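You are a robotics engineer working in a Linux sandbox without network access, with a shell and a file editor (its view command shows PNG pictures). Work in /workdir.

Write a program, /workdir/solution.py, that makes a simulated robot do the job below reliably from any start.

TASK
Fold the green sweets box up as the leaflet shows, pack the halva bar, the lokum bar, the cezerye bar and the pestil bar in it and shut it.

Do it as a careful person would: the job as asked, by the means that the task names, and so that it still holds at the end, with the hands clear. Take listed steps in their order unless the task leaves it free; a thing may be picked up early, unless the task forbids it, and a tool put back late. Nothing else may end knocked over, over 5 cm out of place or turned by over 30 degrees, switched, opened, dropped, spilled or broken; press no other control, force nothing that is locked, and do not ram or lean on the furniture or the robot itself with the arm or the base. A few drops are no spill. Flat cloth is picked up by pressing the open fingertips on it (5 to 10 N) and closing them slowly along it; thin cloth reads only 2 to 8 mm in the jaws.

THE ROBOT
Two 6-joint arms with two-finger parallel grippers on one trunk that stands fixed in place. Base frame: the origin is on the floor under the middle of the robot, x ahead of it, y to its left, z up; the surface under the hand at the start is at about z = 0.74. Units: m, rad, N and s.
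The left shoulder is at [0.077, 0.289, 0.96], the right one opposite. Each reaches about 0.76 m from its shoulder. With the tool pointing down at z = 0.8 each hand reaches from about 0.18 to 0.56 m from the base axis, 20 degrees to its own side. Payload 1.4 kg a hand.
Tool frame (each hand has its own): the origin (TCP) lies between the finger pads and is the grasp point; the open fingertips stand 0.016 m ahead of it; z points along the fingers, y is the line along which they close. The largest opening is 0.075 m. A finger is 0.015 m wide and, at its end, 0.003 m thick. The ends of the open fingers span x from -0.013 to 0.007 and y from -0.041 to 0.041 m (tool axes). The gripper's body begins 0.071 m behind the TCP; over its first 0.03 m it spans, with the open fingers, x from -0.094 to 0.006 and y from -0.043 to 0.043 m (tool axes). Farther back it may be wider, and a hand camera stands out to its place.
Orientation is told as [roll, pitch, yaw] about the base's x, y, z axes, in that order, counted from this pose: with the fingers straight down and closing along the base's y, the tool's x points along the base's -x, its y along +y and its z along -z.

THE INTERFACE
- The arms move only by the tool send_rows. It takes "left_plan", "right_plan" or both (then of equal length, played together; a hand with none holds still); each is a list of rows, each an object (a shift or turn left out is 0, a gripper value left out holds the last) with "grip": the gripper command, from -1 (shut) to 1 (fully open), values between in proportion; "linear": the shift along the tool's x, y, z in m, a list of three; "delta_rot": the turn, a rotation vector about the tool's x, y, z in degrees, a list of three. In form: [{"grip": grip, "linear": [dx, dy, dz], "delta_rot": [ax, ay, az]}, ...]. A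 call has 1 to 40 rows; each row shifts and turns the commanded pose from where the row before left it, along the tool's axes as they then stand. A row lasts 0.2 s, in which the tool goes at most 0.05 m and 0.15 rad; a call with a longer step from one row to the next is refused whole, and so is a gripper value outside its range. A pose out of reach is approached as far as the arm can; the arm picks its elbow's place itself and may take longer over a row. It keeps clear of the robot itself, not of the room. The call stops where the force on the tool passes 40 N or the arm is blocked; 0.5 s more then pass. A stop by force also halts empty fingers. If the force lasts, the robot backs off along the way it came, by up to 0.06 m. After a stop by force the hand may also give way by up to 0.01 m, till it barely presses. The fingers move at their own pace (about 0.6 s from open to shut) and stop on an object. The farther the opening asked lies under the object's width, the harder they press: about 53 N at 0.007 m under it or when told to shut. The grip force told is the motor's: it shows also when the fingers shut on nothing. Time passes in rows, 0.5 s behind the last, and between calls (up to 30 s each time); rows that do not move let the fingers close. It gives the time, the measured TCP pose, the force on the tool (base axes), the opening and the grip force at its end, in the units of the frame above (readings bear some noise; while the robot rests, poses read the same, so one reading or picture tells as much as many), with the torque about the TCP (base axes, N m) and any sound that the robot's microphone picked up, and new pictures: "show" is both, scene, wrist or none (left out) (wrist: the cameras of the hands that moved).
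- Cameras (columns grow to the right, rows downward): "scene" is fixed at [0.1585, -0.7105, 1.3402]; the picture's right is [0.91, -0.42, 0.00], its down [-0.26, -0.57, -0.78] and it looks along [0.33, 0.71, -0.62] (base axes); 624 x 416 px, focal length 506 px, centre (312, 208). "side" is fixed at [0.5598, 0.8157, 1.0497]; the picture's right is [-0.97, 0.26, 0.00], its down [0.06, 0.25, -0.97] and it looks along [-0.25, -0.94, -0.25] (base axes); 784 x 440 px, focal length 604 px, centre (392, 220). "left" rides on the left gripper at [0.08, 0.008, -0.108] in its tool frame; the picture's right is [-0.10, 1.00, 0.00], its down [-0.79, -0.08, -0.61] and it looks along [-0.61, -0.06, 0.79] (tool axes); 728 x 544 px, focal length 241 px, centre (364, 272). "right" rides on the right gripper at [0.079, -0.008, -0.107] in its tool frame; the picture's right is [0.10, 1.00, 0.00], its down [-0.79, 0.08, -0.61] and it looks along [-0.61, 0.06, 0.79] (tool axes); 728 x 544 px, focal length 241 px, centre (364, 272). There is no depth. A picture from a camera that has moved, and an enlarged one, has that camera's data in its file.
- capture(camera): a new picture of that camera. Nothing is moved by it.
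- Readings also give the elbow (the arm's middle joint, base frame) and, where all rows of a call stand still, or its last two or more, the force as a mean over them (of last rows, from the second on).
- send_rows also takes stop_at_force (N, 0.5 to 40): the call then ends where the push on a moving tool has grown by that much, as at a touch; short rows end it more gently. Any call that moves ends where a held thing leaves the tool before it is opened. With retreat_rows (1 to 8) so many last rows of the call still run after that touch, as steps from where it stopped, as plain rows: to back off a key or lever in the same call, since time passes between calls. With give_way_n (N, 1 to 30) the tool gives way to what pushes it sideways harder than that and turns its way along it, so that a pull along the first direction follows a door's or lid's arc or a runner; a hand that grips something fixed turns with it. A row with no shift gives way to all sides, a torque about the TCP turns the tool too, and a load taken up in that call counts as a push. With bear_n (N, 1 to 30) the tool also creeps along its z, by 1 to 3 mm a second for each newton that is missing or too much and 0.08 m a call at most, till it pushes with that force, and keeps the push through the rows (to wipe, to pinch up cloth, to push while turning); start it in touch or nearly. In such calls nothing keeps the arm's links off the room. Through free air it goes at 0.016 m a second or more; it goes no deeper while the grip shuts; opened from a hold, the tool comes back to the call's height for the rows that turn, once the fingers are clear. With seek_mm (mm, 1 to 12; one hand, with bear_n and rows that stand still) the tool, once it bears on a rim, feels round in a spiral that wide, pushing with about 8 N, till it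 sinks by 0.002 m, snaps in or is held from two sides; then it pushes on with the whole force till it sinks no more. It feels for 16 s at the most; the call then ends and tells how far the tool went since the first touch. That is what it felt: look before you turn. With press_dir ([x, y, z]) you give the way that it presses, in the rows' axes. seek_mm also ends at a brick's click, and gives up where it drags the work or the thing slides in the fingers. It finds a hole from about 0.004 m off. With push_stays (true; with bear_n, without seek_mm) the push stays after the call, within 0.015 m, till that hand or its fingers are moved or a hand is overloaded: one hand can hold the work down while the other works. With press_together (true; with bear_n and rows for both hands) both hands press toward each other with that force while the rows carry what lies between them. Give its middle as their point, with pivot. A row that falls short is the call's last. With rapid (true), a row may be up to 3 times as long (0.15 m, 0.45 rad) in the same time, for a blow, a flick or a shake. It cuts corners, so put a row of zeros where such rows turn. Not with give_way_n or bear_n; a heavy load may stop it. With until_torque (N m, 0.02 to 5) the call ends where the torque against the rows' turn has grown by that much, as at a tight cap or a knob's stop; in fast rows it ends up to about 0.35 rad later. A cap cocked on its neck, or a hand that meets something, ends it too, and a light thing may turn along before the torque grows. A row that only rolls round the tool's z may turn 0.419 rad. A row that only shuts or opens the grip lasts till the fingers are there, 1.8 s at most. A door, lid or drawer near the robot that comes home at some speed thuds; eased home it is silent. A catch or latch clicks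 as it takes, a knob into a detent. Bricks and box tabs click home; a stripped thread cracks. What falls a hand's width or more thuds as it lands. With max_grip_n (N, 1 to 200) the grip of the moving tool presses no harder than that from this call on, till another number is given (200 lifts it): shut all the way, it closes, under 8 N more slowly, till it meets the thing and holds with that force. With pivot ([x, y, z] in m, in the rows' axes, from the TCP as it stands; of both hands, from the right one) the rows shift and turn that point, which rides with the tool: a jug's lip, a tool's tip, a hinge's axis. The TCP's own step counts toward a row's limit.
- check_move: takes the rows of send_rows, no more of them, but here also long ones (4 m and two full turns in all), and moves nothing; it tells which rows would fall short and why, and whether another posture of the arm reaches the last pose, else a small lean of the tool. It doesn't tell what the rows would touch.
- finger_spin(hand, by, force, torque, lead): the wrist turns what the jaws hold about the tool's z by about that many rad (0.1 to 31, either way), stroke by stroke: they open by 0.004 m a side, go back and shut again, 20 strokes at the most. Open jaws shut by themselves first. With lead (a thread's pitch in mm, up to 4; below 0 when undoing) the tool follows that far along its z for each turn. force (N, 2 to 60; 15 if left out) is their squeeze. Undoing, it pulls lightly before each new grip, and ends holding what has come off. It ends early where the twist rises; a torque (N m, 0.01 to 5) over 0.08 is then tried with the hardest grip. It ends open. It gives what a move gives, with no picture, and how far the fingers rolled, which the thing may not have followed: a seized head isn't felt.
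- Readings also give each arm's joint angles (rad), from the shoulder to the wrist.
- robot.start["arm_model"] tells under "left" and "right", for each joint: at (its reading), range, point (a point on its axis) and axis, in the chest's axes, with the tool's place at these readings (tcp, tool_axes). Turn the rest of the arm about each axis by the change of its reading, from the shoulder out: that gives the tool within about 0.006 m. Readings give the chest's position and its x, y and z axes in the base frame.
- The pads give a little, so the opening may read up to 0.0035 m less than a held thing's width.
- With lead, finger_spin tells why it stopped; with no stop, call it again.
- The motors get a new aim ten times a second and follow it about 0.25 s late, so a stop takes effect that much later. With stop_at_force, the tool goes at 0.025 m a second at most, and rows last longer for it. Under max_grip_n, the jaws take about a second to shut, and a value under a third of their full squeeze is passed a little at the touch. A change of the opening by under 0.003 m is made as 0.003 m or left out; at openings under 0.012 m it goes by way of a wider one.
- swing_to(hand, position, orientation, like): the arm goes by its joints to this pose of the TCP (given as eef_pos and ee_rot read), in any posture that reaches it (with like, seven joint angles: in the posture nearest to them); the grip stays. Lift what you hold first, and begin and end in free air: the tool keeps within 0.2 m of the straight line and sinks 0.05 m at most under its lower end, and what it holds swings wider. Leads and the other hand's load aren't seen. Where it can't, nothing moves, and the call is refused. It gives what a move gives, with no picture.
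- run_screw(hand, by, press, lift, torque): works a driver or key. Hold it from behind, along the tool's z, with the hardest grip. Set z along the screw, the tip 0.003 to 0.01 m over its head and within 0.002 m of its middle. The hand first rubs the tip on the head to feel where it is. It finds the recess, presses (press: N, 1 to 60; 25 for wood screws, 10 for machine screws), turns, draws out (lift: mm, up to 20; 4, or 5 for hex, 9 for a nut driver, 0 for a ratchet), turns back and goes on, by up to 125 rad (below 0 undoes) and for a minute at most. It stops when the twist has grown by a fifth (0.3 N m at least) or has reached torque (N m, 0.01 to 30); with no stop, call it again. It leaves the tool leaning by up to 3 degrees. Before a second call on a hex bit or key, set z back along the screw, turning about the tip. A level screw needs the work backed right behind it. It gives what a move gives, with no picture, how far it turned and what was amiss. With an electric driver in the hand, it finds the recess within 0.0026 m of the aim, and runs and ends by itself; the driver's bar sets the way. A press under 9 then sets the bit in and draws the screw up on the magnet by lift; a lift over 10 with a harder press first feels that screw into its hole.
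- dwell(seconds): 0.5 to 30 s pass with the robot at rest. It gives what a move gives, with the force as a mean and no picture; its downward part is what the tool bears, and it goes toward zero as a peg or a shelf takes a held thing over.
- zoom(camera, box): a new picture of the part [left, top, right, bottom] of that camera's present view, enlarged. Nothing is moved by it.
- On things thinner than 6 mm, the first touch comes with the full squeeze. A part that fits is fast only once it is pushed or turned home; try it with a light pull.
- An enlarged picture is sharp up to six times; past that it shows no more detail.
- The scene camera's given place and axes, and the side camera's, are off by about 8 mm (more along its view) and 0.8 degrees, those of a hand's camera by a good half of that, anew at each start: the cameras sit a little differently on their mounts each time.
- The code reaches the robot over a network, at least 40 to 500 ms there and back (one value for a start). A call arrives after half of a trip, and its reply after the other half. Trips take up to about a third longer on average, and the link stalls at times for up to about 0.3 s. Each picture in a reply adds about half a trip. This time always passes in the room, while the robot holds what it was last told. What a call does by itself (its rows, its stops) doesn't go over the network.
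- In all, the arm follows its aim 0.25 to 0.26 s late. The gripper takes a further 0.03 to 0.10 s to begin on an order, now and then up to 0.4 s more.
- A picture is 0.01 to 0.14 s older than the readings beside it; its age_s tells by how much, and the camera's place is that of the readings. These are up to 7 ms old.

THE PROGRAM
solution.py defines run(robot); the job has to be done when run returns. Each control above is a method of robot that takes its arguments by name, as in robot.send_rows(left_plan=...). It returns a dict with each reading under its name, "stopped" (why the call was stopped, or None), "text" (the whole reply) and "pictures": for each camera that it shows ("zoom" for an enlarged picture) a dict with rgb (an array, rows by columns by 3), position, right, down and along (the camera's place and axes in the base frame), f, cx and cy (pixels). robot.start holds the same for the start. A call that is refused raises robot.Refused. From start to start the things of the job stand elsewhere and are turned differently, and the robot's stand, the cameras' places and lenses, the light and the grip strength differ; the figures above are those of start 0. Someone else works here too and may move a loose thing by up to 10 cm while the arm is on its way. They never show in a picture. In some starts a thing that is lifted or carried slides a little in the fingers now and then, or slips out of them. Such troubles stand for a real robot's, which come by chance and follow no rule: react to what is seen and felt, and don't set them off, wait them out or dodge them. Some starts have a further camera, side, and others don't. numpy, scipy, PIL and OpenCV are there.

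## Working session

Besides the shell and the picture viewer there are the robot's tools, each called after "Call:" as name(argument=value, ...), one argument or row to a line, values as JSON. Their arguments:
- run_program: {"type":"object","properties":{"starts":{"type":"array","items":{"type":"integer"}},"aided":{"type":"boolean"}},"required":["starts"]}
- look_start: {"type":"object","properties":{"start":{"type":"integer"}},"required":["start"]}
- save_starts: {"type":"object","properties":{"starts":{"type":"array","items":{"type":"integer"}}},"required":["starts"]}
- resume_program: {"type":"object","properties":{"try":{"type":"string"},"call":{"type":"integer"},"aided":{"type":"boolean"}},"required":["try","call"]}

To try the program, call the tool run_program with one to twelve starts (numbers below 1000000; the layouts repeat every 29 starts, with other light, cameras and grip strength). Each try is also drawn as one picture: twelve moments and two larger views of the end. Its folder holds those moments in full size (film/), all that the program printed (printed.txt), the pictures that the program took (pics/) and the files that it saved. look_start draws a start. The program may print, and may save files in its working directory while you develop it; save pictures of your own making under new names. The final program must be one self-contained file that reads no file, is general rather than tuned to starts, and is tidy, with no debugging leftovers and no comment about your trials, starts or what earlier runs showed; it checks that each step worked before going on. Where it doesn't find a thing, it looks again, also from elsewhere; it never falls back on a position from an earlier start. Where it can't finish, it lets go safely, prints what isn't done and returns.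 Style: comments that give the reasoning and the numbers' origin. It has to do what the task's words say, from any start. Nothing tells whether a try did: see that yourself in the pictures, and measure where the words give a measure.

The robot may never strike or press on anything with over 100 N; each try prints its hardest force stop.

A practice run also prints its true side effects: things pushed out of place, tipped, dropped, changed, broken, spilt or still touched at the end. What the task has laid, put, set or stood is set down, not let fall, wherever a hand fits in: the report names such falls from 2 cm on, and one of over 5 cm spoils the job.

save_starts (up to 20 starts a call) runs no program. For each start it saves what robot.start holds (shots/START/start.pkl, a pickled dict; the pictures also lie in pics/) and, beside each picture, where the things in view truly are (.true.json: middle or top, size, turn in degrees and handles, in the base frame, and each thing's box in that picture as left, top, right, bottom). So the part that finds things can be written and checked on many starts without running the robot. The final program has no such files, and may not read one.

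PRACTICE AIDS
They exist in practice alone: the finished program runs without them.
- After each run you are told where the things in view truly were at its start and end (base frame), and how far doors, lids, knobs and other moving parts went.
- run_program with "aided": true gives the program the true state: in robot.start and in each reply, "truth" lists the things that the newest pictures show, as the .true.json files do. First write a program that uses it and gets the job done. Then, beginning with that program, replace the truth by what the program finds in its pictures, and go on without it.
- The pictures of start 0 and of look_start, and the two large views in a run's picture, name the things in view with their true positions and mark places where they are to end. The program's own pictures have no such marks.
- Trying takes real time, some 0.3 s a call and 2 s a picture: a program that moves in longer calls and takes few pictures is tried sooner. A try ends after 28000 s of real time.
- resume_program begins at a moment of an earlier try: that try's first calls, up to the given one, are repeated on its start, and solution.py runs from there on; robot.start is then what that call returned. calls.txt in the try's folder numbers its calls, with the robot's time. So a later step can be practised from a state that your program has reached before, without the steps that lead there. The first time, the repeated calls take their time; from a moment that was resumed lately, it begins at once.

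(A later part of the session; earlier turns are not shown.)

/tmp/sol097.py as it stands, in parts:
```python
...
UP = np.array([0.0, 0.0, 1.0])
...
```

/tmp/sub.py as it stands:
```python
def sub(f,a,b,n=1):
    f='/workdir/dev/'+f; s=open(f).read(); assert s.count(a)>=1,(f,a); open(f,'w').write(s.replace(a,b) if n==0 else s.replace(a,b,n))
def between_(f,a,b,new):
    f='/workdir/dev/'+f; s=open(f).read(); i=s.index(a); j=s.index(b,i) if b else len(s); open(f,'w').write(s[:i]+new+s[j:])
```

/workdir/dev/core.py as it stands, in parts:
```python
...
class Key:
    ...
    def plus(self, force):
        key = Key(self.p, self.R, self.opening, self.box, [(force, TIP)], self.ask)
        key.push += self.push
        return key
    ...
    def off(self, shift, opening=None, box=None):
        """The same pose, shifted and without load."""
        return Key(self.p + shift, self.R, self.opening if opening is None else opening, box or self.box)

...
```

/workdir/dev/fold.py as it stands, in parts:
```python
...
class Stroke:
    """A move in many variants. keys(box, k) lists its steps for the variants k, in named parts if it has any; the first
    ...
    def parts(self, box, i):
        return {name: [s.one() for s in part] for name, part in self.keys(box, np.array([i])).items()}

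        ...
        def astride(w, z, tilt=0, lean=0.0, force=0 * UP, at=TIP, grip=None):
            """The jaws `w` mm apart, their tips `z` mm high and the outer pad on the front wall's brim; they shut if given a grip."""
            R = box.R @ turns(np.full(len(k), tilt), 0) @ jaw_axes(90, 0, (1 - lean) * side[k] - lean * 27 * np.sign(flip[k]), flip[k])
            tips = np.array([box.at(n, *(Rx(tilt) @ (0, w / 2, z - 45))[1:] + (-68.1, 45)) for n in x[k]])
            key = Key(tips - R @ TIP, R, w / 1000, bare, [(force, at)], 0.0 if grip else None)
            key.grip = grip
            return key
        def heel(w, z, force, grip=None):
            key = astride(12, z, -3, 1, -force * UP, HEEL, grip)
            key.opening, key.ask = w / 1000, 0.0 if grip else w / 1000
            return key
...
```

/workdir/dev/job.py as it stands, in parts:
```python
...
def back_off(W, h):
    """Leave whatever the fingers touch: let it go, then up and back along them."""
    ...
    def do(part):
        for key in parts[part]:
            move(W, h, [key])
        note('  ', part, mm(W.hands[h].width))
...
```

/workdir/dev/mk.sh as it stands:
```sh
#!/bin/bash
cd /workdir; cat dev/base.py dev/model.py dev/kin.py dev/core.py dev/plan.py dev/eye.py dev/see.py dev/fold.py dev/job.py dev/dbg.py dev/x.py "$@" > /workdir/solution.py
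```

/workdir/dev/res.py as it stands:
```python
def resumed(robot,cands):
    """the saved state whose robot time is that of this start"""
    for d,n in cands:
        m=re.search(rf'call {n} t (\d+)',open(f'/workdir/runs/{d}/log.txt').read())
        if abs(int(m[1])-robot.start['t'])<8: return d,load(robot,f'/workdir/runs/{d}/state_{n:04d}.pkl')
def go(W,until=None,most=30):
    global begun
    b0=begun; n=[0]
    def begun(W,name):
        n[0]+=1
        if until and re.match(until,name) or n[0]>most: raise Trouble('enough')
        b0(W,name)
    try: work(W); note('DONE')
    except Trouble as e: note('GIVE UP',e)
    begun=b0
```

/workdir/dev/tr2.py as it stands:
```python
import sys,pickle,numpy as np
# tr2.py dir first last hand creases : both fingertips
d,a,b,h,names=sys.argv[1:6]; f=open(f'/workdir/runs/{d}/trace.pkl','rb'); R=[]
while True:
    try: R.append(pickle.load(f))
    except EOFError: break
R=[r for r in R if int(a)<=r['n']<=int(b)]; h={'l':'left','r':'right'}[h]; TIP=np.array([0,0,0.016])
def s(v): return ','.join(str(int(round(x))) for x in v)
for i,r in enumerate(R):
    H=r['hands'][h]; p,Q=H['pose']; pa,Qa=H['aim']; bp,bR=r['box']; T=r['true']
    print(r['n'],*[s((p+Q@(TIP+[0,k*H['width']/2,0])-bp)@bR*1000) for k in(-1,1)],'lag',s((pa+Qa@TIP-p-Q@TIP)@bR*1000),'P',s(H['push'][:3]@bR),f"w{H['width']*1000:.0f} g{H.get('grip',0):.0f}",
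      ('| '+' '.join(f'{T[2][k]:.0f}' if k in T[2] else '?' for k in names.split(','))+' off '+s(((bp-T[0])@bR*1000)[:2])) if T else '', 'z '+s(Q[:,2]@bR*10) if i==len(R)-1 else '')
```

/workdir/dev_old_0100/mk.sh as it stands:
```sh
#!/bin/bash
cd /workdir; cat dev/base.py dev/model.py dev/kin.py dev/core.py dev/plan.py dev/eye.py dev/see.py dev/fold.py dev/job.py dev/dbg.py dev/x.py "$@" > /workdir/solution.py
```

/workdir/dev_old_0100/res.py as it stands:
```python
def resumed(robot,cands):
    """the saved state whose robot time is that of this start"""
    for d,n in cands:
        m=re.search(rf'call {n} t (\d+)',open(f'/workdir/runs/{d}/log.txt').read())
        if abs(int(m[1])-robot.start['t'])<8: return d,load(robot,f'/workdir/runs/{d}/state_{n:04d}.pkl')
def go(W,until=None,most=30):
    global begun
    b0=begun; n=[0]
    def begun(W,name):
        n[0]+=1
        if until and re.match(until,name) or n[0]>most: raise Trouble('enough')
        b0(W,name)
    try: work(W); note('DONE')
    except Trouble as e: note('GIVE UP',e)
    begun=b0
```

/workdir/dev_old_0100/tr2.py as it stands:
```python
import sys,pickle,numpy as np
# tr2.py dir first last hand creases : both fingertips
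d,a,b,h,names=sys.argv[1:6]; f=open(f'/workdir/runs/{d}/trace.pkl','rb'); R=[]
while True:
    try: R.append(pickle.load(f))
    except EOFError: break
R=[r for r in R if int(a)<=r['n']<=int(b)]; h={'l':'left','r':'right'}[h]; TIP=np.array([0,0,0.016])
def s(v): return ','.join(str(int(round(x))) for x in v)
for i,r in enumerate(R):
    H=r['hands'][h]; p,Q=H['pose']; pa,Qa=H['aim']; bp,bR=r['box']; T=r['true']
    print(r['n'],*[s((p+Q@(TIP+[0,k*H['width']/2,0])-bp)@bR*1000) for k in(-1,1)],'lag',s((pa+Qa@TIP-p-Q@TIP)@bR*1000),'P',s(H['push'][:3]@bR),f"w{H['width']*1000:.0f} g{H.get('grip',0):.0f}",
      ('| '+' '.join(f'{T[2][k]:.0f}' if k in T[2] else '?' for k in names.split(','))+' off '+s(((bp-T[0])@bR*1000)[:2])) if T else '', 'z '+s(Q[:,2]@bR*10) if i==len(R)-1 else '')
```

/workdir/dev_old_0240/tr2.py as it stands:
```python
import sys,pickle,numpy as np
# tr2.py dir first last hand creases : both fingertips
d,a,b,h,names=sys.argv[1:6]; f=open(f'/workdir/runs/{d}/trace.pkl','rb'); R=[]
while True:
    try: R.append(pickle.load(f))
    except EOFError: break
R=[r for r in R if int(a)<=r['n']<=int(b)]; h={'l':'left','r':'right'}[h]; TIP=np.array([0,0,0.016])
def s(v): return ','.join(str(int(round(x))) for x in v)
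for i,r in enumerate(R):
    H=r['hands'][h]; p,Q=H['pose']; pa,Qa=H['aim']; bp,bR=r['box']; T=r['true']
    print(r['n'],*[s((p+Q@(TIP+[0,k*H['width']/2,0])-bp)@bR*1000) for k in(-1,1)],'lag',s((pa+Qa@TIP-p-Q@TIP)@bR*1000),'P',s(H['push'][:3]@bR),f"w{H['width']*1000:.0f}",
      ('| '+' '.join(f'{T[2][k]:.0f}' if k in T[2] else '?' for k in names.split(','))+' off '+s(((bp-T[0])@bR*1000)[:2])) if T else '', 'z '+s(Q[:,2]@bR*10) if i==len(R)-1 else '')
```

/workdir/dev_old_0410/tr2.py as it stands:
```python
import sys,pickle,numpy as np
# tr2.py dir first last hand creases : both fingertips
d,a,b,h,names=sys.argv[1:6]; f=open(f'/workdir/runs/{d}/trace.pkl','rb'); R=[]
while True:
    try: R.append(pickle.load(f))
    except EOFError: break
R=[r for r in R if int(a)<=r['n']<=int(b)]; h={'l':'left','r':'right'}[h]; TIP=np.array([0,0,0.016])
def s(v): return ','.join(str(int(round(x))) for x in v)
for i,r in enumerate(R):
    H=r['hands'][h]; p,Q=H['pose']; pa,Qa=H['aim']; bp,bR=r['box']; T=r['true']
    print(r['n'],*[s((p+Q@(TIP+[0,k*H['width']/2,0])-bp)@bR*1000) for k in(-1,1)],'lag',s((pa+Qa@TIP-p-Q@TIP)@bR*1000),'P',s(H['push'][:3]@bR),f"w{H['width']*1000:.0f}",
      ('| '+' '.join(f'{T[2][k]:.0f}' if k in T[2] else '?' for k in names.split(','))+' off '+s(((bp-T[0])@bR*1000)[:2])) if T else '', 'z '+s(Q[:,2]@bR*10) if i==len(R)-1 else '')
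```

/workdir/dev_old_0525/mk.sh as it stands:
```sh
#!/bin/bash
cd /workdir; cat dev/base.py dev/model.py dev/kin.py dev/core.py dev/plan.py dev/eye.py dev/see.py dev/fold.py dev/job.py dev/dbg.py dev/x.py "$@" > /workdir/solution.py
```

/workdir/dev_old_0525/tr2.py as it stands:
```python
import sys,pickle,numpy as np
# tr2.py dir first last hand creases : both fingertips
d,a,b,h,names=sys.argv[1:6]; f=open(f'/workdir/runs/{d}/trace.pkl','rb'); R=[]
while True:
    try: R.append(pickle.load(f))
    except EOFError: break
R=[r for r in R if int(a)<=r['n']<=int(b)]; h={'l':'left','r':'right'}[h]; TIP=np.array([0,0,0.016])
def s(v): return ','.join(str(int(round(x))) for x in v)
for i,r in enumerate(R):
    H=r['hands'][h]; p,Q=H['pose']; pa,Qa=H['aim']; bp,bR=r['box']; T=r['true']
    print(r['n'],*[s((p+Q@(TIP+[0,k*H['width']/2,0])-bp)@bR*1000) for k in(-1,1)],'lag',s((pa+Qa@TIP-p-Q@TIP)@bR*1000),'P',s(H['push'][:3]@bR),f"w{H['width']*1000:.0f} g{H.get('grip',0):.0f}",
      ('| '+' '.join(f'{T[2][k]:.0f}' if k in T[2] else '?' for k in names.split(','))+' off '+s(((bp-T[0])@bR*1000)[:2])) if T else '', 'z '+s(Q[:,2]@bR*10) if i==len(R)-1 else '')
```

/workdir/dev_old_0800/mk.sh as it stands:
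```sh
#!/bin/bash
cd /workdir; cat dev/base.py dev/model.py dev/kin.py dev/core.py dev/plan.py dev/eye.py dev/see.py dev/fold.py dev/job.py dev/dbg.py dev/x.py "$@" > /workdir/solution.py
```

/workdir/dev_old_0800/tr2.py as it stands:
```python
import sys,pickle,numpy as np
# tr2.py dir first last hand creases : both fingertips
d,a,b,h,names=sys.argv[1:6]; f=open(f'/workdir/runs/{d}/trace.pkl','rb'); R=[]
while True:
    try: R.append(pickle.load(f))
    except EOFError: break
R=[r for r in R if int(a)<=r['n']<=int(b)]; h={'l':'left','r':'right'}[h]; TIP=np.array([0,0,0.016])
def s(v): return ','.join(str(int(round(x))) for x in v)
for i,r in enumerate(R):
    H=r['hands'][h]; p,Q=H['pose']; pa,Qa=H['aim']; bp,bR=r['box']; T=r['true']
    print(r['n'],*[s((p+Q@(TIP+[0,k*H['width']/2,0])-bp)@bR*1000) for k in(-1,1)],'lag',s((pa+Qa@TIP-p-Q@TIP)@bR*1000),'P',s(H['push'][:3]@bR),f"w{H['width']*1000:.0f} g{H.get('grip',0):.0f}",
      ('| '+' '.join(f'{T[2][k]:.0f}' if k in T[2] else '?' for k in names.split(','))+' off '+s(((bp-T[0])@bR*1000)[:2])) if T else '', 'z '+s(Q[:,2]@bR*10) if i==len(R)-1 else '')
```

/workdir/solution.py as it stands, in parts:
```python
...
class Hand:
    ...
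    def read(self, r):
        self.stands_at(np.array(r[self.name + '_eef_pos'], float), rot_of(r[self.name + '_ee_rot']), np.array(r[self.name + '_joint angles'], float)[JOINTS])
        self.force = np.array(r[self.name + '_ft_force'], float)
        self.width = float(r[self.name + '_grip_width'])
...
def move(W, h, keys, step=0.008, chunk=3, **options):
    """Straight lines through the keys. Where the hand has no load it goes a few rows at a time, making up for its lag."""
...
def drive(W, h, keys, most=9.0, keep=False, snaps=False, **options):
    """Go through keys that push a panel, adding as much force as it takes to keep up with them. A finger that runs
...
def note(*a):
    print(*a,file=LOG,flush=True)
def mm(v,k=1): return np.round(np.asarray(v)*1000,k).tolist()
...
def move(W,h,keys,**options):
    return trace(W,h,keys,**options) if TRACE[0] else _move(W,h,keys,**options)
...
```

```bash
cd /workdir; cp -r dev dev_old_0101; cat > /tmp/ed.py <<'E'
exec(open('/tmp/sub.py').read())
between_('fold.py',"                'press': [astride(11, 18","                'leave':",
"""                'lean': [astride(11, 18, -3, lean, grip=14) for lean in (0, 0.5, 1)] + [heel(10, 16, 4, 14), heel(10, 13, 9, 14)],
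                # The pads' friction holds the wall up, so it sinks home only as the jaws open.
                'press': [heel(10, z, f, 14) for z, f in ((11, 14), (10, 20), (10, 24))] + [heel(18, 10, f) for f in (24, 27, 31, 12)],
                # Tabs that have landed on the floor short of their slots are dragged on to them.
                'drag': [heel(10, 11, 12, 22)] * 2,
                'rise': [heel(18, 11, 2)] + [heel(w, z, 0) for z, w in ((11, 20), (13, 45), (22, 70), (45, 70))],
""")
between_('job.py',"    def do(part):","    note('CLICKS'",
"""    def do(*names):
        for name in names:
            for key in parts[name]:
                move(W, h, [key])
            note('  ', name, mm(W.hands[h].width))
    if drive(W, h, parts['push']):
        do('pinch')
        caught = W.hands[h].width > 0.005
    if not caught:
        back_off(W, h)
    elif W.hands[h].width > 0.0135:
        # The double wall is only 10 mm thick.
        do('unbend', 'leave')
    else:
        do('lean', 'press')
        for _ in range(3):
            if W.clicks == before:
                do('drag', 'press')
        do('rise', 'leave')
""")
E
python3 /tmp/ed.py; cat dev/e60.py; cat > dev/e63.py <<'E'
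def run2(robot):
    d,W=resumed(robot,[('101_start108',605),('101_start110',0)][:1])
    go(W,'seat|flap|wing|bear',2)
E
grep -n 'STEP roll' runs/101_start1{10,14,17}/log.txt runs/100_start96/log.txt | head -30; dev/mk.sh dev/res.py dev/e63.py; python3 -c "import ast;ast.parse(open('solution.py').read())"
```

```text
MOST_TRIES=9
def run2(robot):
    d,W=resumed(robot,[('097_start69',521),('097_start61',1454),('097_start66',778),('097_start62',960)])
    s=d[-2:]
    if s=='69': W.tries['roll']=0; go(W,'flap')
    if s=='66': W.tries['inner edge']=0; go(W,'front')
    if s=='62': W.tries['cezerye']=0; go(W,'lift')
    if s=='61': W.tries['shut']=0; go(W,None,5); clear_hands(W)
    save(W,'end'); peek(W)
runs/101_start110/log.txt:104:STEP roll #1 call 509 t 895 real 1416 cpu 144
runs/101_start110/log.txt:118:STEP roll #2 call 576 t 988 real 1573 cpu 153
runs/101_start110/log.txt:141:STEP roll #3 call 655 t 1116 real 1776 cpu 173
runs/101_start110/log.txt:155:STEP roll #4 call 716 t 1206 real 1917 cpu 180
runs/101_start110/log.txt:170:STEP roll #5 call 797 t 1342 real 2118 cpu 194
runs/101_start110/log.txt:179:STEP roll #6 call 852 t 1425 real 2257 cpu 202
runs/101_start110/log.txt:189:STEP roll #7 call 904 t 1495 real 2385 cpu 210
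runs/101_start110/log.txt:205:STEP roll #8 call 996 t 1639 real 2610 cpu 224
runs/101_start114/log.txt:110:STEP roll #1 call 586 t 932 real 1560 cpu 150
runs/101_start114/log.txt:129:STEP roll #2 call 665 t 1047 real 1734 cpu 161
runs/101_start114/log.txt:139:STEP roll #3 call 717 t 1115 real 1852 cpu 167
runs/101_start114/log.txt:150:STEP roll #4 call 769 t 1182 real 1969 cpu 173
runs/101_start117/log.txt:126:STEP roll #1 call 654 t 1075 real 1760 cpu 202
runs/101_start117/log.txt:147:STEP roll #2 call 739 t 1196 real 1938 cpu 216
runs/101_start117/log.txt:157:STEP roll #3 call 792 t 1262 real 2050 cpu 221
runs/101_start117/log.txt:166:STEP roll #4 call 846 t 1332 real 2174 cpu 226
runs/101_start117/log.txt:205:STEP roll #5 call 972 t 1533 real 2466 cpu 259
runs/100_start96/log.txt:128:STEP roll #1 call 650 t 1215 real 2017 cpu 221
runs/100_start96/log.txt:145:STEP roll #2 call 733 t 1357 real 2237 cpu 241
runs/100_start96/log.txt:156:STEP roll #3 call 788 t 1442 real 2391 cpu 246
runs/100_start96/log.txt:171:STEP roll #4 call 872 t 1597 real 2643 cpu 266
runs/100_start96/log.txt:182:STEP roll #5 call 927 t 1692 real 2828 cpu 280
runs/100_start96/log.txt:198:STEP roll #6 call 1008 t 1836 real 3071 cpu 300
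```

```bash
cd /workdir; cat dev/kin.py; sed -n 1,203p dev/model.py
```

```text
# ---------------------------------------------------------------- arm kinematics
JOINTS = [0, 1, 3, 4, 5, 6]
class Chain:
    """The six turning joints of one arm, from robot.start['arm_model']."""
    def __init__(self, start, hand):
        m = start['arm_model'][hand]
        chest = np.array(start['chest position'], float)
        self.q0 = np.array(m['at'])[JOINTS]
        self.lo, self.hi = np.array(m['range'])[JOINTS].T
        self.point = np.array(m['point'])[JOINTS] + chest
        self.axis = np.array(m['axis'])[JOINTS]
        self.axis /= np.linalg.norm(self.axis, axis=1, keepdims=True)
        self.tcp = np.array(m['tcp']) + chest
        self.R = Rot.from_matrix(np.array(m['tool_axes']).T).as_matrix()
        # With all joints at zero the arm stands upright, which gives the link lengths.
        p, R, points, axes = self.links(np.zeros(6))
        wrist = np.array([points[5, 0], points[4, 1], points[4, 2]])
        self.side = np.sign(axes[0, 2])
        self.foot, self.shoulder, self.wrist = points[0], points[1], (wrist - p) @ R
        fore = points[3] - points[2]
        self.lengths = points[2, 2] - points[1, 2], np.hypot(fore[0], fore[2]), wrist[2] - points[3, 2]
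        self.crook = np.arctan2(fore[0], fore[2])
    def links(self, q):
        """The tool's place and axes, and a point on each joint's axis and that axis, for (arrays of) joint angles."""
        R, t, points, axes = np.tile(np.eye(3), q.shape[:-1] + (1, 1)), np.zeros(q.shape[:-1] + (3,)), [], []
        for j, (p, a) in enumerate(zip(self.point, self.axis)):
            points.append(R @ p + t)
            axes.append(R @ a)
            Q = axis_turn(a, (q - self.q0)[..., j, None, None])
            R, t = R @ Q, t + apply(R, p - Q @ p)
        return R @ self.tcp + t, R @ self.R, np.stack(points, -2), np.stack(axes, -2)
    def fk(self, q):
        return self.links(q)[:2]
    def jac(self, q):
        p, R, points, axes = self.links(q)
        return p, R, np.concatenate([np.cross(axes, p[..., None, :] - points), axes], -1).swapaxes(-1, -2)
    def loaded(self, q, push):
        """The command at which the soft joints, standing at q, exert a force and torque."""
        return q + apply(self.jac(q)[2].swapaxes(-1, -2), push) / STIFF
    def ik(self, p, R):
        """Joint angles for (arrays of) poses in closed form, the room to the nearest joint limit or
        to a stretched elbow (rad, below 0: out of reach), and elbow, wrist hinge and wrist."""
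        upper, fore, hand = self.lengths
        wrist = p + R @ self.wrist
        d = wrist - self.foot
        yaw = np.arctan2(d[..., 1], d[..., 0])
        out = np.stack([np.cos(yaw), np.sin(yaw), 0 * yaw], -1)
        across, up = np.cross(UP, out), 0 * out + UP
        def dot(a, b):
            return np.sum(a * b, -1)
        def ray(angle):
            return np.sin(angle)[..., None] * out + np.cos(angle)[..., None] * up
        x, y, z = R[..., 0], R[..., 1], R[..., 2]
        pitch = np.arctan2(dot(z, out), z[..., 2]) % (2 * np.pi)
        q5 = np.arccos(np.clip(self.side * dot(z, across), -1, 1))
        q6 = np.arctan2(-self.side * dot(y, ray(pitch + np.pi / 2)), dot(x, ray(pitch + np.pi / 2)))
        hinge = wrist - hand * ray(pitch)
        shoulder = self.foot * [1, 1, 0] + (self.shoulder[0] - self.foot[0]) * out + self.shoulder[2] * up
        a, b = dot(hinge - shoulder, out), (hinge - shoulder)[..., 2]
        cos = (a * a + b * b - upper ** 2 - fore ** 2) / (2 * upper * fore)
        bend = np.arccos(np.clip(cos, -1, 1))
        q2 = np.arctan2(a, b) - np.arctan2(fore * np.sin(bend), upper + fore * np.cos(bend))
        q3 = bend - self.crook
        q = np.stack([self.side * yaw, q2, q3, pitch - q2 - q3, q5, q6], -1)
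        room = np.minimum(np.minimum(q - self.lo, self.hi - q).min(-1), np.minimum(bend - 0.35, 4 * (0.94 - cos) + 0.1))
        room = np.minimum(room, np.sin(q5) - 0.35)
        return q, room, np.stack([shoulder + upper * ray(q2), hinge, wrist, wrist - 0.07 * ray(pitch + np.pi / 2), shoulder,
                                  hinge - 0.19 * ray(q2 + q3)], -2)
UP = np.array([0.0, 0.0, 1.0])
STIFF = np.array([80., 80., 80., 10., 10., 10.])

# ---------------------------------------------------------------- shapes for keeping clear
def _finger_balls():
    """Balls (x, y from the pad, z, radius; mm) that fill one finger, a triangular plate."""
    balls = []
    for z, x0, x1, r in ((14.6, -4, 4.8, 1.4), (11, -7.5, 4.8, 1.7), (6, -11.5, 4.8, 2.2), (0, -16, 4.5, 2.8), (-8, -22, 4.5, 3.6),
                         (-17, -29, 4.5, 4.5), (-28, -38, 4, 6), (-41, -50, 2, 9), (-58, -80, -1, 14)):
        for x in np.linspace(x0, x1, int((x1 - x0) / (1.6 * r + 4)) + 2):
            balls.append((x, r + 0.05 * (16 - z), z, r))
    return balls + [(x, 26, -66, 10) for x in (-84, -60, -36, -14, 2)]
FINGER = np.array(_finger_balls()) / 1000
PALM = np.array([(x, y, -88, 19) for x in (-80, -56, -32, -8) for y in (-30, 0, 30)]
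                + [(-44, 0, z, 32) for z in (-110, -135, -160, -185)] + [(-82, 0, -112, 20)]
                + [(x, 0, -126, 8) for x in (0, 20, 40, 60)] + [(90, 0, -120, 21)]) / 1000

def hand_balls(opening):
    f = FINGER + [0, opening / 2, 0, 0]
    return np.r_[f, f * [1, -1, 1, 1], PALM]

NO_LOAD = np.tile(PALM[12], (3, 1))

def arm_balls(p, R, joints, opening, load=NO_LOAD):
    """Centres (poses x balls x 3) and radii of the hand, what it carries, the wrist and the forearm."""
    b = np.r_[hand_balls(opening), load]
    elbow, hinge, wrist, motor, shoulder, kink = joints.transpose(1, 0, 2)
    arm = np.stack([wrist, (wrist + motor) / 2, motor, (motor + hinge) / 2] + [hinge + u * (kink - hinge) for u in (0, 0.25, 0.5, 0.75, 1)]
                   + [(kink + elbow) / 2] + [elbow + u * (shoulder - elbow) for u in (0, 0.2, 0.4, 0.6)], 1)
    return np.concatenate([p[:, None] + b[:, :3] @ R.transpose(0, 2, 1), arm], 1), np.r_[b[:, 3], ARM_RADII]

def block_gap(centres, radii, block):
    """Distance of each ball from a block given by its middle, axes and half sizes."""
    middle, R, half = block
    d = np.abs((centres - middle) @ R) - half
    return np.linalg.norm(np.maximum(d, 0), axis=-1) + np.minimum(d.max(-1), 0) - radii

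def ball_gap(a, ra, b, rb):
    """Least distance between two sets of balls, for each pose."""
    d2 = np.sum(a * a, -1)[:, :, None] + np.sum(b * b, -1)[:, None] - 2 * a @ b.transpose(0, 2, 1)
    return (np.sqrt(np.maximum(d2, 0)) - ra[:, None] - rb).min((1, 2))
def block(middle, half, R=np.eye(3)):
    return np.array(middle, float), R, np.array(half, float)
TRUNK = {'plate': block((0, 0, 0.835), (0.155, 0.45, 0.048)), 'column': block((0, 0, 0.4), (0.137, 0.16, 0.4)), 'post': block((0, 0, 1.2), (0.04, 0.04, 0.35)),
         'left': block((0.07, 0.3, 0.94), (0.06, 0.06, 0.07)), 'right': block((0.07, -0.3, 0.94), (0.06, 0.06, 0.07))}
ARM_RADII = np.array([36, 36, 41, 42, 51, 46, 46, 50, 54, 58, 62, 54, 50, 50]) / 1000
ARM_BALLS = len(ARM_RADII)
# ---------------------------------------------------------------- the blank
CARD = 0.003
def _mirror(half):
    return half + [(-x, y) for x, y in reversed(half)]
def _panels():
    P = {}
    def add(name, parent, pivot, axis, outline):
        P[name] = dict(parent=parent, pivot=np.array([*pivot, 0.]) / 1000, axis=np.array([*axis, 0.]),
                       outline=np.array(outline, float) / 1000)
    add('base', None, (0, 0), (1, 0), _mirror([(96.5, -66.6), (96.5, -63.1), (96.5, 63.1), (96.5, 66.6)]))
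    add('front', 'base', (0, -66.6), (-1, 0), _mirror([(96.5, -66.6), (98, -73), (98, -111.5), (93.5, -111.5)]))
    add('top', 'front', (0, -111.5), (-1, 0), _mirror([(93.5, -111.5), (93.5, -118.3)]))
    add('inner', 'top', (0, -118.3), (-1, 0), _mirror([(93.5, -118.3), (90, -159.9), (70.7, -159.9), (68, -162.9), (38, -162.9), (35.2, -159.9)]))
    add('back', 'base', (0, 66.6), (1, 0), _mirror([(96.5, 66.6), (96.5, 111.5), (92.5, 111.5)]))
    add('lid', 'back', (0, 111.5), (1, 0), _mirror([(92.5, 111.5), (92.5, 118.4), (92.5, 227.4), (92.5, 234.5), (87.3, 234.5)]))
    add('flap', 'lid', (0, 234.5), (1, 0), _mirror([(87.3, 234.5), (75.5, 271)]))
    for tag, s in (('+', 1), ('-', -1)):
        def side(points):
            return [(s * x, y) for x, y in points]
        add('side' + tag, 'base', (s * 96.5, 0), (0, -s), side([(96.5, -63.1), (100.5, -63.1), (139.2, -63.1), (141.5, -63.1), (141.5, 63.1), (139.2, 63.1), (100.5, 63.1), (96.5, 63.1)]))
        add('fear' + tag, 'side' + tag, (0, -63.1), (-1, 0), side([(100.5, -63.1), (139.2, -63.1), (139.2, -100.8), (129.2, -120.6), (100.5, -120.6)]))
        add('bear' + tag, 'side' + tag, (0, 63.1), (1, 0), side([(100.5, 63.1), (139.2, 63.1), (139.2, 95.3), (129.7, 114.6), (100.5, 114.6)]))
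        add('wing' + tag, 'lid', (s * 91.8, 0), (0, -s), side([(92.5, 118.4), (99.5, 119.6), (106, 123.5), (114.7, 132.8), (121.6, 143), (129.1, 158), (129.1, 213), (92.5, 227.4)]))
    return P
PANELS = _panels()
NAMES = list(PANELS)
HINGES = NAMES[1:]
SLOTS = [np.array([(s * 35, -57.3), (s * 72, -57.3), (s * 72, -62.6), (s * 35, -62.6)]) / 1000 for s in (1, -1)]

def _edges(step=0.005):
    """Sample points on the outlines: panel, place, tangent, outward normal, cut (True) or crease."""
    rows = []
    rings = [(i, PANELS[n]['outline'], 1) for i, n in enumerate(NAMES)] + [(0, s, -1) for s in SLOTS]
    keys = [set() for _ in NAMES]
    for i, ring, _ in rings:
        for a, b in zip(ring, np.roll(ring, -1, 0)):
            keys[i].add(frozenset((tuple(a), tuple(b))))
    for i, ring, sense in rings:
        nxt = np.roll(ring, -1, 0)
        sense *= np.sign(np.sum(ring[:, 0] * nxt[:, 1] - ring[:, 1] * nxt[:, 0]))
        for a, b in zip(ring, nxt):
            length = np.linalg.norm(b - a)
            if length < 0.0055:
                continue
            t = (b - a) / length
            other = [j for j in range(len(NAMES)) if j != i and frozenset((tuple(a), tuple(b))) in keys[j]]
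            n = max(1, int(length / step))
            for u in (np.arange(n) + 0.5) / n:
                rows.append((i, *(a + u * (b - a)), *t, sense * t[1], -sense * t[0], other[0] if other else -1))
    rows = np.array(rows)
    z = np.zeros((len(rows), 1))
    return rows[:, 0].astype(int), np.c_[rows[:, 1:3], z], np.c_[rows[:, 3:5], z], np.c_[rows[:, 5:7], z], rows[:, 7].astype(int)
E_PANEL, E_POINT, E_TAN, E_OUT, E_OTHER = _edges()

def _label_map():
    lab = np.full((1000, 640), -1, np.int16)
    for i, n in enumerate(NAMES):
        cv2.fillPoly(lab, [np.round((PANELS[n]['outline'] + [0.16, 0.2]) * 2000 * 16).astype(np.int32)], i, shift=4)
    for s in SLOTS:
        cv2.fillPoly(lab, [np.round((s + [0.16, 0.2]) * 2000 * 16).astype(np.int32)], -1, shift=4)
    return lab
LABELS = _label_map()

def axis_turn(axis, angle):
    x, y, z = axis
    K = np.array([[0, -z, y], [z, 0, -x], [-y, x, 0]])
    return np.eye(3) + np.sin(angle) * K + (1 - np.cos(angle)) * K @ K

class Box:
    """Pose of the floor panel (its mid-plane) and the 14 crease angles in degrees."""
    def __init__(self, pos, R, angles=None):
        self.pos, self.R = np.array(pos, float), np.array(R, float)
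        self.ang = dict.fromkeys(HINGES, 0.0)
        self.ang.update(angles or {})
    def copy(self, **angles):
        return Box(self.pos, self.R, {**self.ang, **angles})
    def with_(self, angles):
        return Box(self.pos, self.R, {**self.ang, **angles})
    @property
    def yaw(self):
        return np.degrees(np.arctan2(self.R[1, 0], self.R[0, 0]))
    def frames(self):
        Rs, ts = [self.R], [self.pos]
        for n in HINGES:
            p = PANELS[n]
            j = NAMES.index(p['parent'])
            Q = axis_turn(p['axis'], np.radians(self.ang[n]))
            Rs.append(Rs[j] @ Q)
            ts.append(ts[j] + Rs[j] @ (p['pivot'] - Q @ p['pivot']))
        return np.array(Rs), np.array(ts)
    def at(self, x, y, z=0.0, panel='base'):
        """Base-frame place of a point given in mm in the flat blank's axes, riding on a panel."""
        Rs, ts = self.frames()
        i = NAMES.index(panel)
        return ts[i] + Rs[i] @ (np.array([x, y, z]) / 1000)
    def local(self, P):
        return (np.asarray(P) - self.pos) @ self.R * 1000

def first_hit(frames, eye, rays):
    """For rays from eye: the parameter and the panel of the nearest hit (inf and -1 for none)."""
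    best, who = np.full(len(rays), np.inf), np.full(len(rays), -1)
    for i, (R, t) in enumerate(zip(*frames)):
        o, d = (eye - t) @ R, rays @ R
        with np.errstate(divide='ignore', invalid='ignore'):
            s = np.nan_to_num(-o[2] / d[:, 2], nan=-1, posinf=-1, neginf=-1)
        ij = np.clip((o[:2] + s[:, None] * d[:, :2] + [0.16, 0.2]) * 2000 + 0.5, 0, [639, 999]).astype(int)
        hit = (LABELS[ij[:, 1], ij[:, 0]] == i) & (s > 0) & (s < best)
        best[hit], who[hit] = s[hit], i
    return best, who

class View:
    """A picture with its camera; R's columns are the camera's right, down and along."""
    def __init__(self, pic):
        self.rgb = np.asarray(pic['rgb'])
        self.pos = np.array(pic['position'], float)
        self.R = Rot.from_matrix(np.array([pic['right'], pic['down'], pic['along']], float).T).as_matrix()
        self.f, self.c = float(pic['f']), np.array([pic['cx'], pic['cy']], float) - 0.5
        self.size = np.array(self.rgb.shape[1::-1])
        self._feat, self.colours, self.balls = None, None, (np.zeros((0, 3)), np.zeros(0))
    def hidden(self, P):
        """Whether an arm is in the way of each point."""
        c, r = self.balls[0] - self.pos, self.balls[1] + 0.003
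        far = np.linalg.norm(c, axis=1) > r + 0.03
        c, r, d = c[far], r[far], np.linalg.norm(P - self.pos, axis=1, keepdims=True)
        along = (P - self.pos) / d @ c.T
        return np.any((along > 0) & (along < d) & (np.sum(c * c, 1) - along ** 2 < r * r), 1)
    def project(self, P):
        q = (np.asarray(P) - self.pos) @ self.R
        return self.c + self.f * q[..., :2] / np.maximum(q[..., 2:], 1e-3), q[..., 2]
    def rays(self, uv):
        uv = np.asarray(uv, float)
        return np.concatenate([(uv - self.c) / self.f, np.ones(uv.shape[:-1] + (1,))], -1) @ self.R.T
    def on_plane(self, uv, z):
        d = self.rays(uv)
        return self.pos + d * ((z - self.pos[2]) / d[..., 2:])
    @property
    def feat(self):
        """Per pixel: greenness (card about 0.25, wood under -0.05, grey 0) and log brightness."""
        if self._feat is None:
            im = cv2.GaussianBlur(self.rgb.astype(np.float32), (0, 0), 0.7)
            r, g, b = im[..., 0], im[..., 1], im[..., 2]
            green = np.minimum(g - r, 2 * (g - b) + 0.15 * g) / (g + r + 12)
            self._feat = np.dstack([green, np.log(g + 6)])
        return self._feat
    def sample(self, uv):
        uv = uv.astype(np.float32)
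        return cv2.remap(self.feat, uv[..., 0], uv[..., 1], cv2.INTER_LINEAR, borderMode=cv2.BORDER_REPLICATE)

def visible_edges(view, frames, k=np.arange(len(E_PANEL)), variants=None):
    """The outline samples k that the view can see past the panels at `frames`, each on the card's face that looks
    at the camera. With `variants`, a list of frames, the samples are taken on each of these."""
    Rs, ts = map(np.array, zip(*(variants or [frames])))
    variant, k = np.repeat(np.arange(len(Rs)), len(k)), np.tile(k, len(Rs))
    panel, outward, cut = E_PANEL[k], E_OUT[k], E_OTHER[k] < 0
    R, t = Rs[variant, panel], ts[variant, panel]
    ray = t + apply(R, E_POINT[k]) - view.pos
    ray /= np.linalg.norm(ray, axis=1, keepdims=True)
    facing = -np.sum(R[:, :, 2] * ray, 1)
    flat = E_POINT[k] + np.sign(facing)[:, None] * [0, 0, CARD / 2]
    P, outward = t + apply(R, flat), apply(R, outward)
    uv, depth = view.project(P)
    tan = view.project(P + 0.001 * apply(R, E_TAN[k]))[0] - uv
    normal = np.c_[tan[:, 1], -tan[:, 0]] / (np.linalg.norm(tan, axis=1, keepdims=True) + 1e-9)
    normal *= np.sign(np.sum(normal * (view.project(P + 0.001 * outward)[0] - uv), 1))[:, None]
    ok = (depth > 0.03) & (np.abs(facing) > 0.1) & np.all((uv > 3) & (uv < view.size - 4), 1)
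    # A crease counts only where it is a silhouette: its two panels show opposite faces.
    ok &= cut | (facing * np.sum(Rs[variant, E_OTHER[k], :, 2] * ray, 1) > 0)
    s, who = first_hit(frames, view.pos, (P - 0.0015 * outward - view.pos)[ok])
    ok[ok] = ((s > 0.995) | (who == panel[ok])) & ~view.hidden(P[ok])
    uv, normal, px_per_m = uv[ok], normal[ok], view.f / depth[ok]
    behind = first_hit(frames, view.pos, view.rays(uv + normal * (0.0022 * px_per_m)[:, None]))[1]
    # Where the cut side of the card shows, it is a brown line even against green.
    cut_shows = (cut * np.maximum(0, -np.sum(outward * ray, 1)))[ok] * CARD * px_per_m
    return dict(k=k[ok], variant=variant[ok], flat=flat[ok], uv=uv, normal=normal, scale=px_per_m, behind=behind, cut=cut_shows)

def find_edges(view, e, reach):
    """Along each sample's normal, the nearest clear end of the green face within reach (m)."""
    n = len(e['k'])
    if n == 0:
        return np.zeros(0), np.zeros(0)
    half = np.maximum(reach * e['scale'], 3.0)
    N = int(np.clip(half.max(), 6, 60))
    step = np.maximum(half / N, 0.5)
    s = np.arange(-N - 3, N + 4)[None] * step[:, None]
    uv = e['uv'][:, None] + s[..., None] * e['normal'][:, None]
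    tan = np.c_[-e['normal'][:, 1], e['normal'][:, 0]][:, None] * np.maximum(1, 0.0007 * e['scale'])[:, None, None]
    F = (view.sample(uv) + view.sample(uv + tan) + view.sample(uv - tan)) / 3
    g, lum = F[..., 0], F[..., 1]
    inner, outer = (g[:, 1:-5] + g[:, :-6]) / 2, np.minimum(g[:, 5:-1], g[:, 6:])
    drop = (g[:, 1:-5] + g[:, 2:-4] - g[:, 4:-2] - g[:, 5:-1]) / 2
    shade = np.abs(lum[:, 1:-5] + lum[:, 2:-4] - lum[:, 4:-2] - lum[:, 5:-1]) / 2
    on_green = ((e['behind'] >= 0) & (e['cut'] < 1.0))[:, None]
    score = np.where(on_green, np.maximum(drop, 0.4 * shade * (outer > 0.1)), drop) * (inner > 0.1)
    s = s[:, 3:-3]
    score *= (np.abs(s) <= half[:, None]) & np.all((uv > 0) & (uv < view.size - 1), 2)[:, 3:-3]
    peak = np.zeros_like(score, bool)
    peak[:, 1:-1] = (score[:, 1:-1] >= score[:, :-2]) & (score[:, 1:-1] > score[:, 2:]) & (score[:, 1:-1] > 0.04)
    j = np.clip(np.argmax(peak * np.minimum(score, 0.15) * (1.2 - np.abs(s) / half[:, None]), 1), 1, score.shape[1] - 2)
    i = np.arange(n)
    a, b, c = score[i, j - 1], score[i, j], score[i, j + 1]
    offset = s[i, j] + step * np.clip(0.5 * (a - c) / np.minimum(a - 2 * b + c, -1e-6), -0.5, 0.5)
    return offset, peak[i, j] * np.minimum(1, b / 0.12)
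```

Call:
resume_program(
  try="101_start108",
  call=605,
  aided=true,
)

```text
start 108: the program ran to its end; ended at 1049 s after 83 calls; force stops 1, the hardest at 40 N; side effects: gb box is still touched; picture: runs/102_start108/film.png
truly, at the start (base frame, m): green sweets box middle [0.339, -0.004, 0.741], turned -11.0 degrees; halva bar middle [0.364, 0.465, 0.749], turned -83.0 degrees; green sweets box inside top [0.339, -0.002, 0.743], turned -11.0 degrees; lokum bar middle [0.552, 0.309, 0.749], turned -67.0 degrees; cezerye bar middle [0.268, -0.252, 0.749], turned -125.0 degrees; pestil bar middle [0.49, -0.262, 0.749], turned -21.0 degrees; green sweets box lid middle [0.372, 0.167, 0.741], turned to -0.0 degrees (shut 90.0, open 0.0); green sweets box lid flap middle [0.387, 0.245, 0.741], turned to 0.0 degrees (shut 90.0, open 0.0); green sweets box left lid wing middle [0.265, 0.19, 0.741], turned to 0.0 degrees (shut 90.0, open 0.0); green sweets box left front ear middle [0.204, -0.071, 0.741], turned to -0.0 degrees (shut 90.0, open 0.0); green sweets box front wall middle [0.322, -0.091, 0.741], turned to -0.0 degrees (shut 90.0, open 0.0); green sweets box wall top middle [0.317, -0.117, 0.741], turned to -0.0 degrees (shut 90.0, open 0.0); green sweets box inner wall middle [0.312, -0.142, 0.741], turned to 0.0 degrees (shut 90.0, open 0.0); green sweets box back wall middle [0.356, 0.084, 0.741], turned to -0.0 degrees (shut 90.0, open 0.0); green sweets box left side middle [0.222, 0.019, 0.741], turned to 0.0 degrees (shut 90.0, open 0.0); green sweets box left back ear middle [0.239, 0.106, 0.741], turned to 0.0 degrees (shut 90.0, open 0.0)
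truly, at the end (base frame, m): green sweets box middle [0.369, -0.024, 0.741], turned 3.0 degrees; halva bar middle [0.364, 0.465, 0.749], turned -83.0 degrees; green sweets box inside top [0.369, -0.023, 0.743], turned 3.0 degrees; lokum bar middle [0.552, 0.309, 0.749], turned -67.0 degrees; cezerye bar middle [0.268, -0.252, 0.749], turned -125.0 degrees; pestil bar middle [0.49, -0.262, 0.749], turned -21.0 degrees; green sweets box back wall middle [0.364, 0.065, 0.741], turned to 0.0 degrees (shut 90.0, open 0.0); green sweets box left back ear middle [0.295, 0.035, 0.764], turned to 90.4 degrees (shut 90.0, open 0.0); green sweets box wall top middle [0.373, -0.088, 0.787], turned to 88.7 degrees (shut 90.0, open 0.0); green sweets box right back ear middle [0.437, 0.042, 0.764], turned to 90.8 degrees (shut 90.0, open 0.0); green sweets box inner wall middle [0.373, -0.084, 0.765], turned to 90.4 degrees (shut 90.0, open 0.0); green sweets box front wall middle [0.373, -0.091, 0.764], turned to 89.3 degrees (shut 90.0, open 0.0); green sweets box left side middle [0.273, -0.03, 0.764], turned to 89.3 degrees (shut 90.0, open 0.0); green sweets box lid middle [0.36, 0.149, 0.742], turned to -0.0 degrees (shut 90.0, open 0.0); green sweets box right side middle [0.466, -0.019, 0.764], turned to 89.3 degrees (shut 90.0, open 0.0); green sweets box left lid wing middle [0.251, 0.145, 0.742], turned to 0.1 degrees (shut 90.0, open 0.0)
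truly, parts that move: green sweets box lid turns from 90 (shut) to 0 (open) degrees: -0 at the start, -0 to 0.2 on the way, -0 at the end; green sweets box lid flap turns from 90 (shut) to 0 (open) degrees: 0 at the start, 0 to 0 on the way, 0 at the end; green sweets box left lid wing turns from 90 (shut) to 0 (open) degrees: 0 at the start, 0 to 0.1 on the way, 0.1 at the end; green sweets box left front ear turns from 90 (shut) to 0 (open) degrees: -0 at the start, -15.8 to 160.5 on the way, 89.6 at the end; green sweets box front wall turns from 90 (shut) to 0 (open) degrees: -0 at the start, -0.1 to 90.7 on the way, 89.3 at the end; green sweets box wall top turns from 90 (shut) to 0 (open) degrees: -0 at the start, -0 to 90.8 on the way, 88.7 at the end; green sweets box inner wall turns from 90 (shut) to 0 (open) degrees: 0 at the start, 0 to 133.7 on the way, 90.4 at the end; green sweets box back wall turns from 90 (shut) to 0 (open) degrees: -0 at the start, -0.6 to 0.8 on the way, 0 at the end
```

```bash
cd /workdir; cut -c1-150 runs/102_start108/log.txt | tail -22; python3 dev/tr2.py 102_start108 664 684 r front,top,inner | cut -c1-100
```

```text
STEP roll #2 call 605 t 942 real 1079 cpu 1
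SLIDE -9 [ -0.022  -0.012 -38.341]
READY right 63 1.21
look 611 r 192/266 off [3.0, -11.0, -1.0] -2 top 14/2 inner 33/45
  SCAN ('front', 'top', 'inner') [33. 16. 30.] [40.  9. 36.] 47 -58
look 626 lrss 942/1253 off [2.0, -11.0, -1.0] -2 top 16/1 inner 30/45
  now [364.0, -30.0] 0 front 33 top 16 inner 30 side+ 88 fear+ 93 bear+ 91 side- 83 fear- 92 bear- 91
READY right 52 0.98
look 632 l 146/172 off [3.0, -11.0, -1.0] -2 top 16/1 inner 30/45
look 635 r 178/206 off [0.0, -10.0, -1.0] -2 top 14/1 inner 32/45
   pinch 9.5
   lean 9.5
SOUND 674 ['heard: click, click']
   press 17.6
   rise 69.7
   leave 69.7
CLICKS 2
  SEARCH same 0.68 0.68
look 685 lrss 492/719 off [3.0, -11.0, -1.0] -1 side+ 86/89 fear- 94/90
  now [372.0, -35.0] 2 front 91 top 89 inner 92 side+ 86 fear+ 90 bear+ 91 side- 89 fear- 94 bear- 90
GIVE UP enough
664 -56,-68,19 -56,-57,18 lag 3,0,-1 P 0,0,0 w11 g20 | 91 48 125 off 0,-9 
665 -56,-68,20 -56,-59,19 lag 3,-1,-2 P 0,0,0 w10 g20 | 91 54 123 off 0,-9 
666 -54,-69,20 -54,-59,19 lag 1,0,-1 P 0,0,0 w10 g12 | 91 57 122 off 0,-9 
667 -57,-68,19 -57,-58,18 lag 4,-1,-1 P 0,0,0 w9 g12 | 91 58 121 off 0,-9 
668 -54,-69,19 -54,-60,19 lag -1,2,-1 P 0,0,0 w9 g12 | 91 59 120 off -2,-9 
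669 -53,-70,19 -54,-61,18 lag 0,2,-3 P 0,0,-4 w10 g13 | 91 60 120 off -1,-9 
670 -53,-70,18 -53,-61,18 lag 0,2,-5 P 0,0,-9 w10 g13 | 91 60 119 off -2,-9 
671 -53,-70,17 -53,-60,16 lag 0,1,-5 P 0,0,-14 w10 g14 | 90 68 112 off -2,-9 
672 -53,-70,15 -54,-60,15 lag 1,1,-5 P 0,0,-20 w10 g14 | 90 74 106 off -2,-9 
673 -56,-70,14 -56,-61,14 lag 3,2,-4 P 0,0,-24 w10 g14 | 90 76 104 off -2,-9 
674 -57,-74,14 -57,-56,13 lag 4,1,-4 P 0,0,-24 w17 g0 | 91 88 92 off -2,-9 
675 -58,-74,12 -58,-57,11 lag 5,1,-2 P 0,0,-27 w18 g0 | 91 90 91 off -2,-9 
676 -58,-74,11 -58,-56,10 lag 5,1,-1 P 0,0,-31 w17 g0 | 91 90 90 off -2,-9 
677 -55,-73,17 -55,-55,16 lag 1,-1,-7 P 0,0,-12 w18 g0 | 90 91 90 off -2,-9 
678 -54,-73,20 -54,-55,19 lag 1,0,-9 P 0,0,-2 w18 g0 | 90 89 90 off -2,-9 
679 -53,-74,20 -53,-53,19 lag 0,0,-9 P 0,0,0 w20 g0 | 89 89 90 off -2,-9 
680 -53,-86,19 -53,-41,16 lag 0,-1,-5 P 0,0,0 w45 g0 | 89 89 90 off -2,-9 
681 -56,-98,22 -55,-28,19 lag 3,0,1 P 0,0,0 w70 g0 | 89 89 90 off -2,-9 
682 -50,-93,45 -51,-24,41 lag -3,-4,2 P 0,0,0 w70 g0 | 89 89 90 off -2,-10 
683 -54,-95,62 -54,-25,60 lag 1,1,4 P 0,0,0 w70 g0 | 89 89 90 off -2,-10 
684 -51,-89,83 -51,-19,82 lag -2,1,2 P 0,0,0 w70 g0 | 89 89 90 off -2,-10 z -3,0,-10
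```

```bash
cd /workdir; cat > dev/e63.py <<'E'
class Weak(dict):
    n=0
    def __getitem__(s,k):
        v=dict.__getitem__(s,k)
        if k=='press':
            s.n+=1
            if s.n==1: return [v[-1].off(0.001*UP).plus(-3*UP),v[-1]]+v[3:]
        return v
_parts=Stroke.parts
Stroke.parts=lambda s,b,i: Weak(_parts(s,b,i))
def run2(robot):
    d,W=resumed(robot,[('101_start108',605)])
    go(W,'seat|flap|wing|bear',1)
E
dev/mk.sh dev/res.py dev/e63.py
```

```text
(no output)
```

Call:
resume_program(
  try="101_start108",
  call=605,
  aided=true,
)

```text
start 108: the program ran to its end; ended at 1064 s after 95 calls; force stops 0; side effects: gb box is still touched; picture: runs/103_start108/film.png
truly, at the start (base frame, m): green sweets box middle [0.339, -0.004, 0.741], turned -11.0 degrees; halva bar middle [0.364, 0.465, 0.749], turned -83.0 degrees; green sweets box inside top [0.339, -0.002, 0.743], turned -11.0 degrees; lokum bar middle [0.552, 0.309, 0.749], turned -67.0 degrees; cezerye bar middle [0.268, -0.252, 0.749], turned -125.0 degrees; pestil bar middle [0.49, -0.262, 0.749], turned -21.0 degrees; green sweets box lid middle [0.372, 0.167, 0.741], turned to -0.0 degrees (shut 90.0, open 0.0); green sweets box lid flap middle [0.387, 0.245, 0.741], turned to 0.0 degrees (shut 90.0, open 0.0); green sweets box left lid wing middle [0.265, 0.19, 0.741], turned to 0.0 degrees (shut 90.0, open 0.0); green sweets box left front ear middle [0.204, -0.071, 0.741], turned to -0.0 degrees (shut 90.0, open 0.0); green sweets box front wall middle [0.322, -0.091, 0.741], turned to -0.0 degrees (shut 90.0, open 0.0); green sweets box wall top middle [0.317, -0.117, 0.741], turned to -0.0 degrees (shut 90.0, open 0.0); green sweets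 box inner wall middle [0.312, -0.142, 0.741], turned to 0.0 degrees (shut 90.0, open 0.0); green sweets box back wall middle [0.356, 0.084, 0.741], turned to -0.0 degrees (shut 90.0, open 0.0); green sweets box left side middle [0.222, 0.019, 0.741], turned to 0.0 degrees (shut 90.0, open 0.0); green sweets box left back ear middle [0.239, 0.106, 0.741], turned to 0.0 degrees (shut 90.0, open 0.0)
truly, at the end (base frame, m): green sweets box middle [0.367, -0.033, 0.741], turned 2.0 degrees; halva bar middle [0.364, 0.465, 0.749], turned -83.0 degrees; green sweets box inside top [0.367, -0.031, 0.743], turned 2.0 degrees; lokum bar middle [0.552, 0.309, 0.749], turned -67.0 degrees; cezerye bar middle [0.268, -0.252, 0.749], turned -125.0 degrees; pestil bar middle [0.49, -0.262, 0.749], turned -21.0 degrees; green sweets box back wall middle [0.364, 0.056, 0.741], turned to 0.0 degrees (shut 90.0, open 0.0); green sweets box left back ear middle [0.294, 0.027, 0.764], turned to 90.4 degrees (shut 90.0, open 0.0); green sweets box wall top middle [0.369, -0.097, 0.787], turned to 87.4 degrees (shut 90.0, open 0.0); green sweets box right back ear middle [0.436, 0.032, 0.764], turned to 90.8 degrees (shut 90.0, open 0.0); green sweets box inner wall middle [0.369, -0.093, 0.765], turned to 91.7 degrees (shut 90.0, open 0.0); green sweets box front wall middle [0.369, -0.1, 0.764], turned to 89.3 degrees (shut 90.0, open 0.0); green sweets box left side middle [0.27, -0.036, 0.764], turned to 89.2 degrees (shut 90.0, open 0.0); green sweets box lid middle [0.361, 0.14, 0.742], turned to 0.0 degrees (shut 90.0, open 0.0); green sweets box right side middle [0.464, -0.03, 0.764], turned to 89.2 degrees (shut 90.0, open 0.0); green sweets box left lid wing middle [0.252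, 0.139, 0.742], turned to 0.1 degrees (shut 90.0, open 0.0)
truly, parts that move: green sweets box lid turns from 90 (shut) to 0 (open) degrees: -0 at the start, -0 to 0.1 on the way, 0 at the end; green sweets box lid flap turns from 90 (shut) to 0 (open) degrees: 0 at the start, 0 to 0 on the way, -0 at the end; green sweets box left lid wing turns from 90 (shut) to 0 (open) degrees: 0 at the start, 0 to 0.1 on the way, 0.1 at the end; green sweets box left front ear turns from 90 (shut) to 0 (open) degrees: -0 at the start, -0 to 94.8 on the way, 89.6 at the end; green sweets box front wall turns from 90 (shut) to 0 (open) degrees: -0 at the start, -0 to 90.7 on the way, 89.3 at the end; green sweets box wall top turns from 90 (shut) to 0 (open) degrees: -0 at the start, -0 to 89.4 on the way, 87.4 at the end; green sweets box inner wall turns from 90 (shut) to 0 (open) degrees: 0 at the start, 0 to 138.7 on the way, 91.7 at the end; green sweets box back wall turns from 90 (shut) to 0 (open) degrees: -0 at the start, -0.1 to 1.2 on the way, 0 at the end
```

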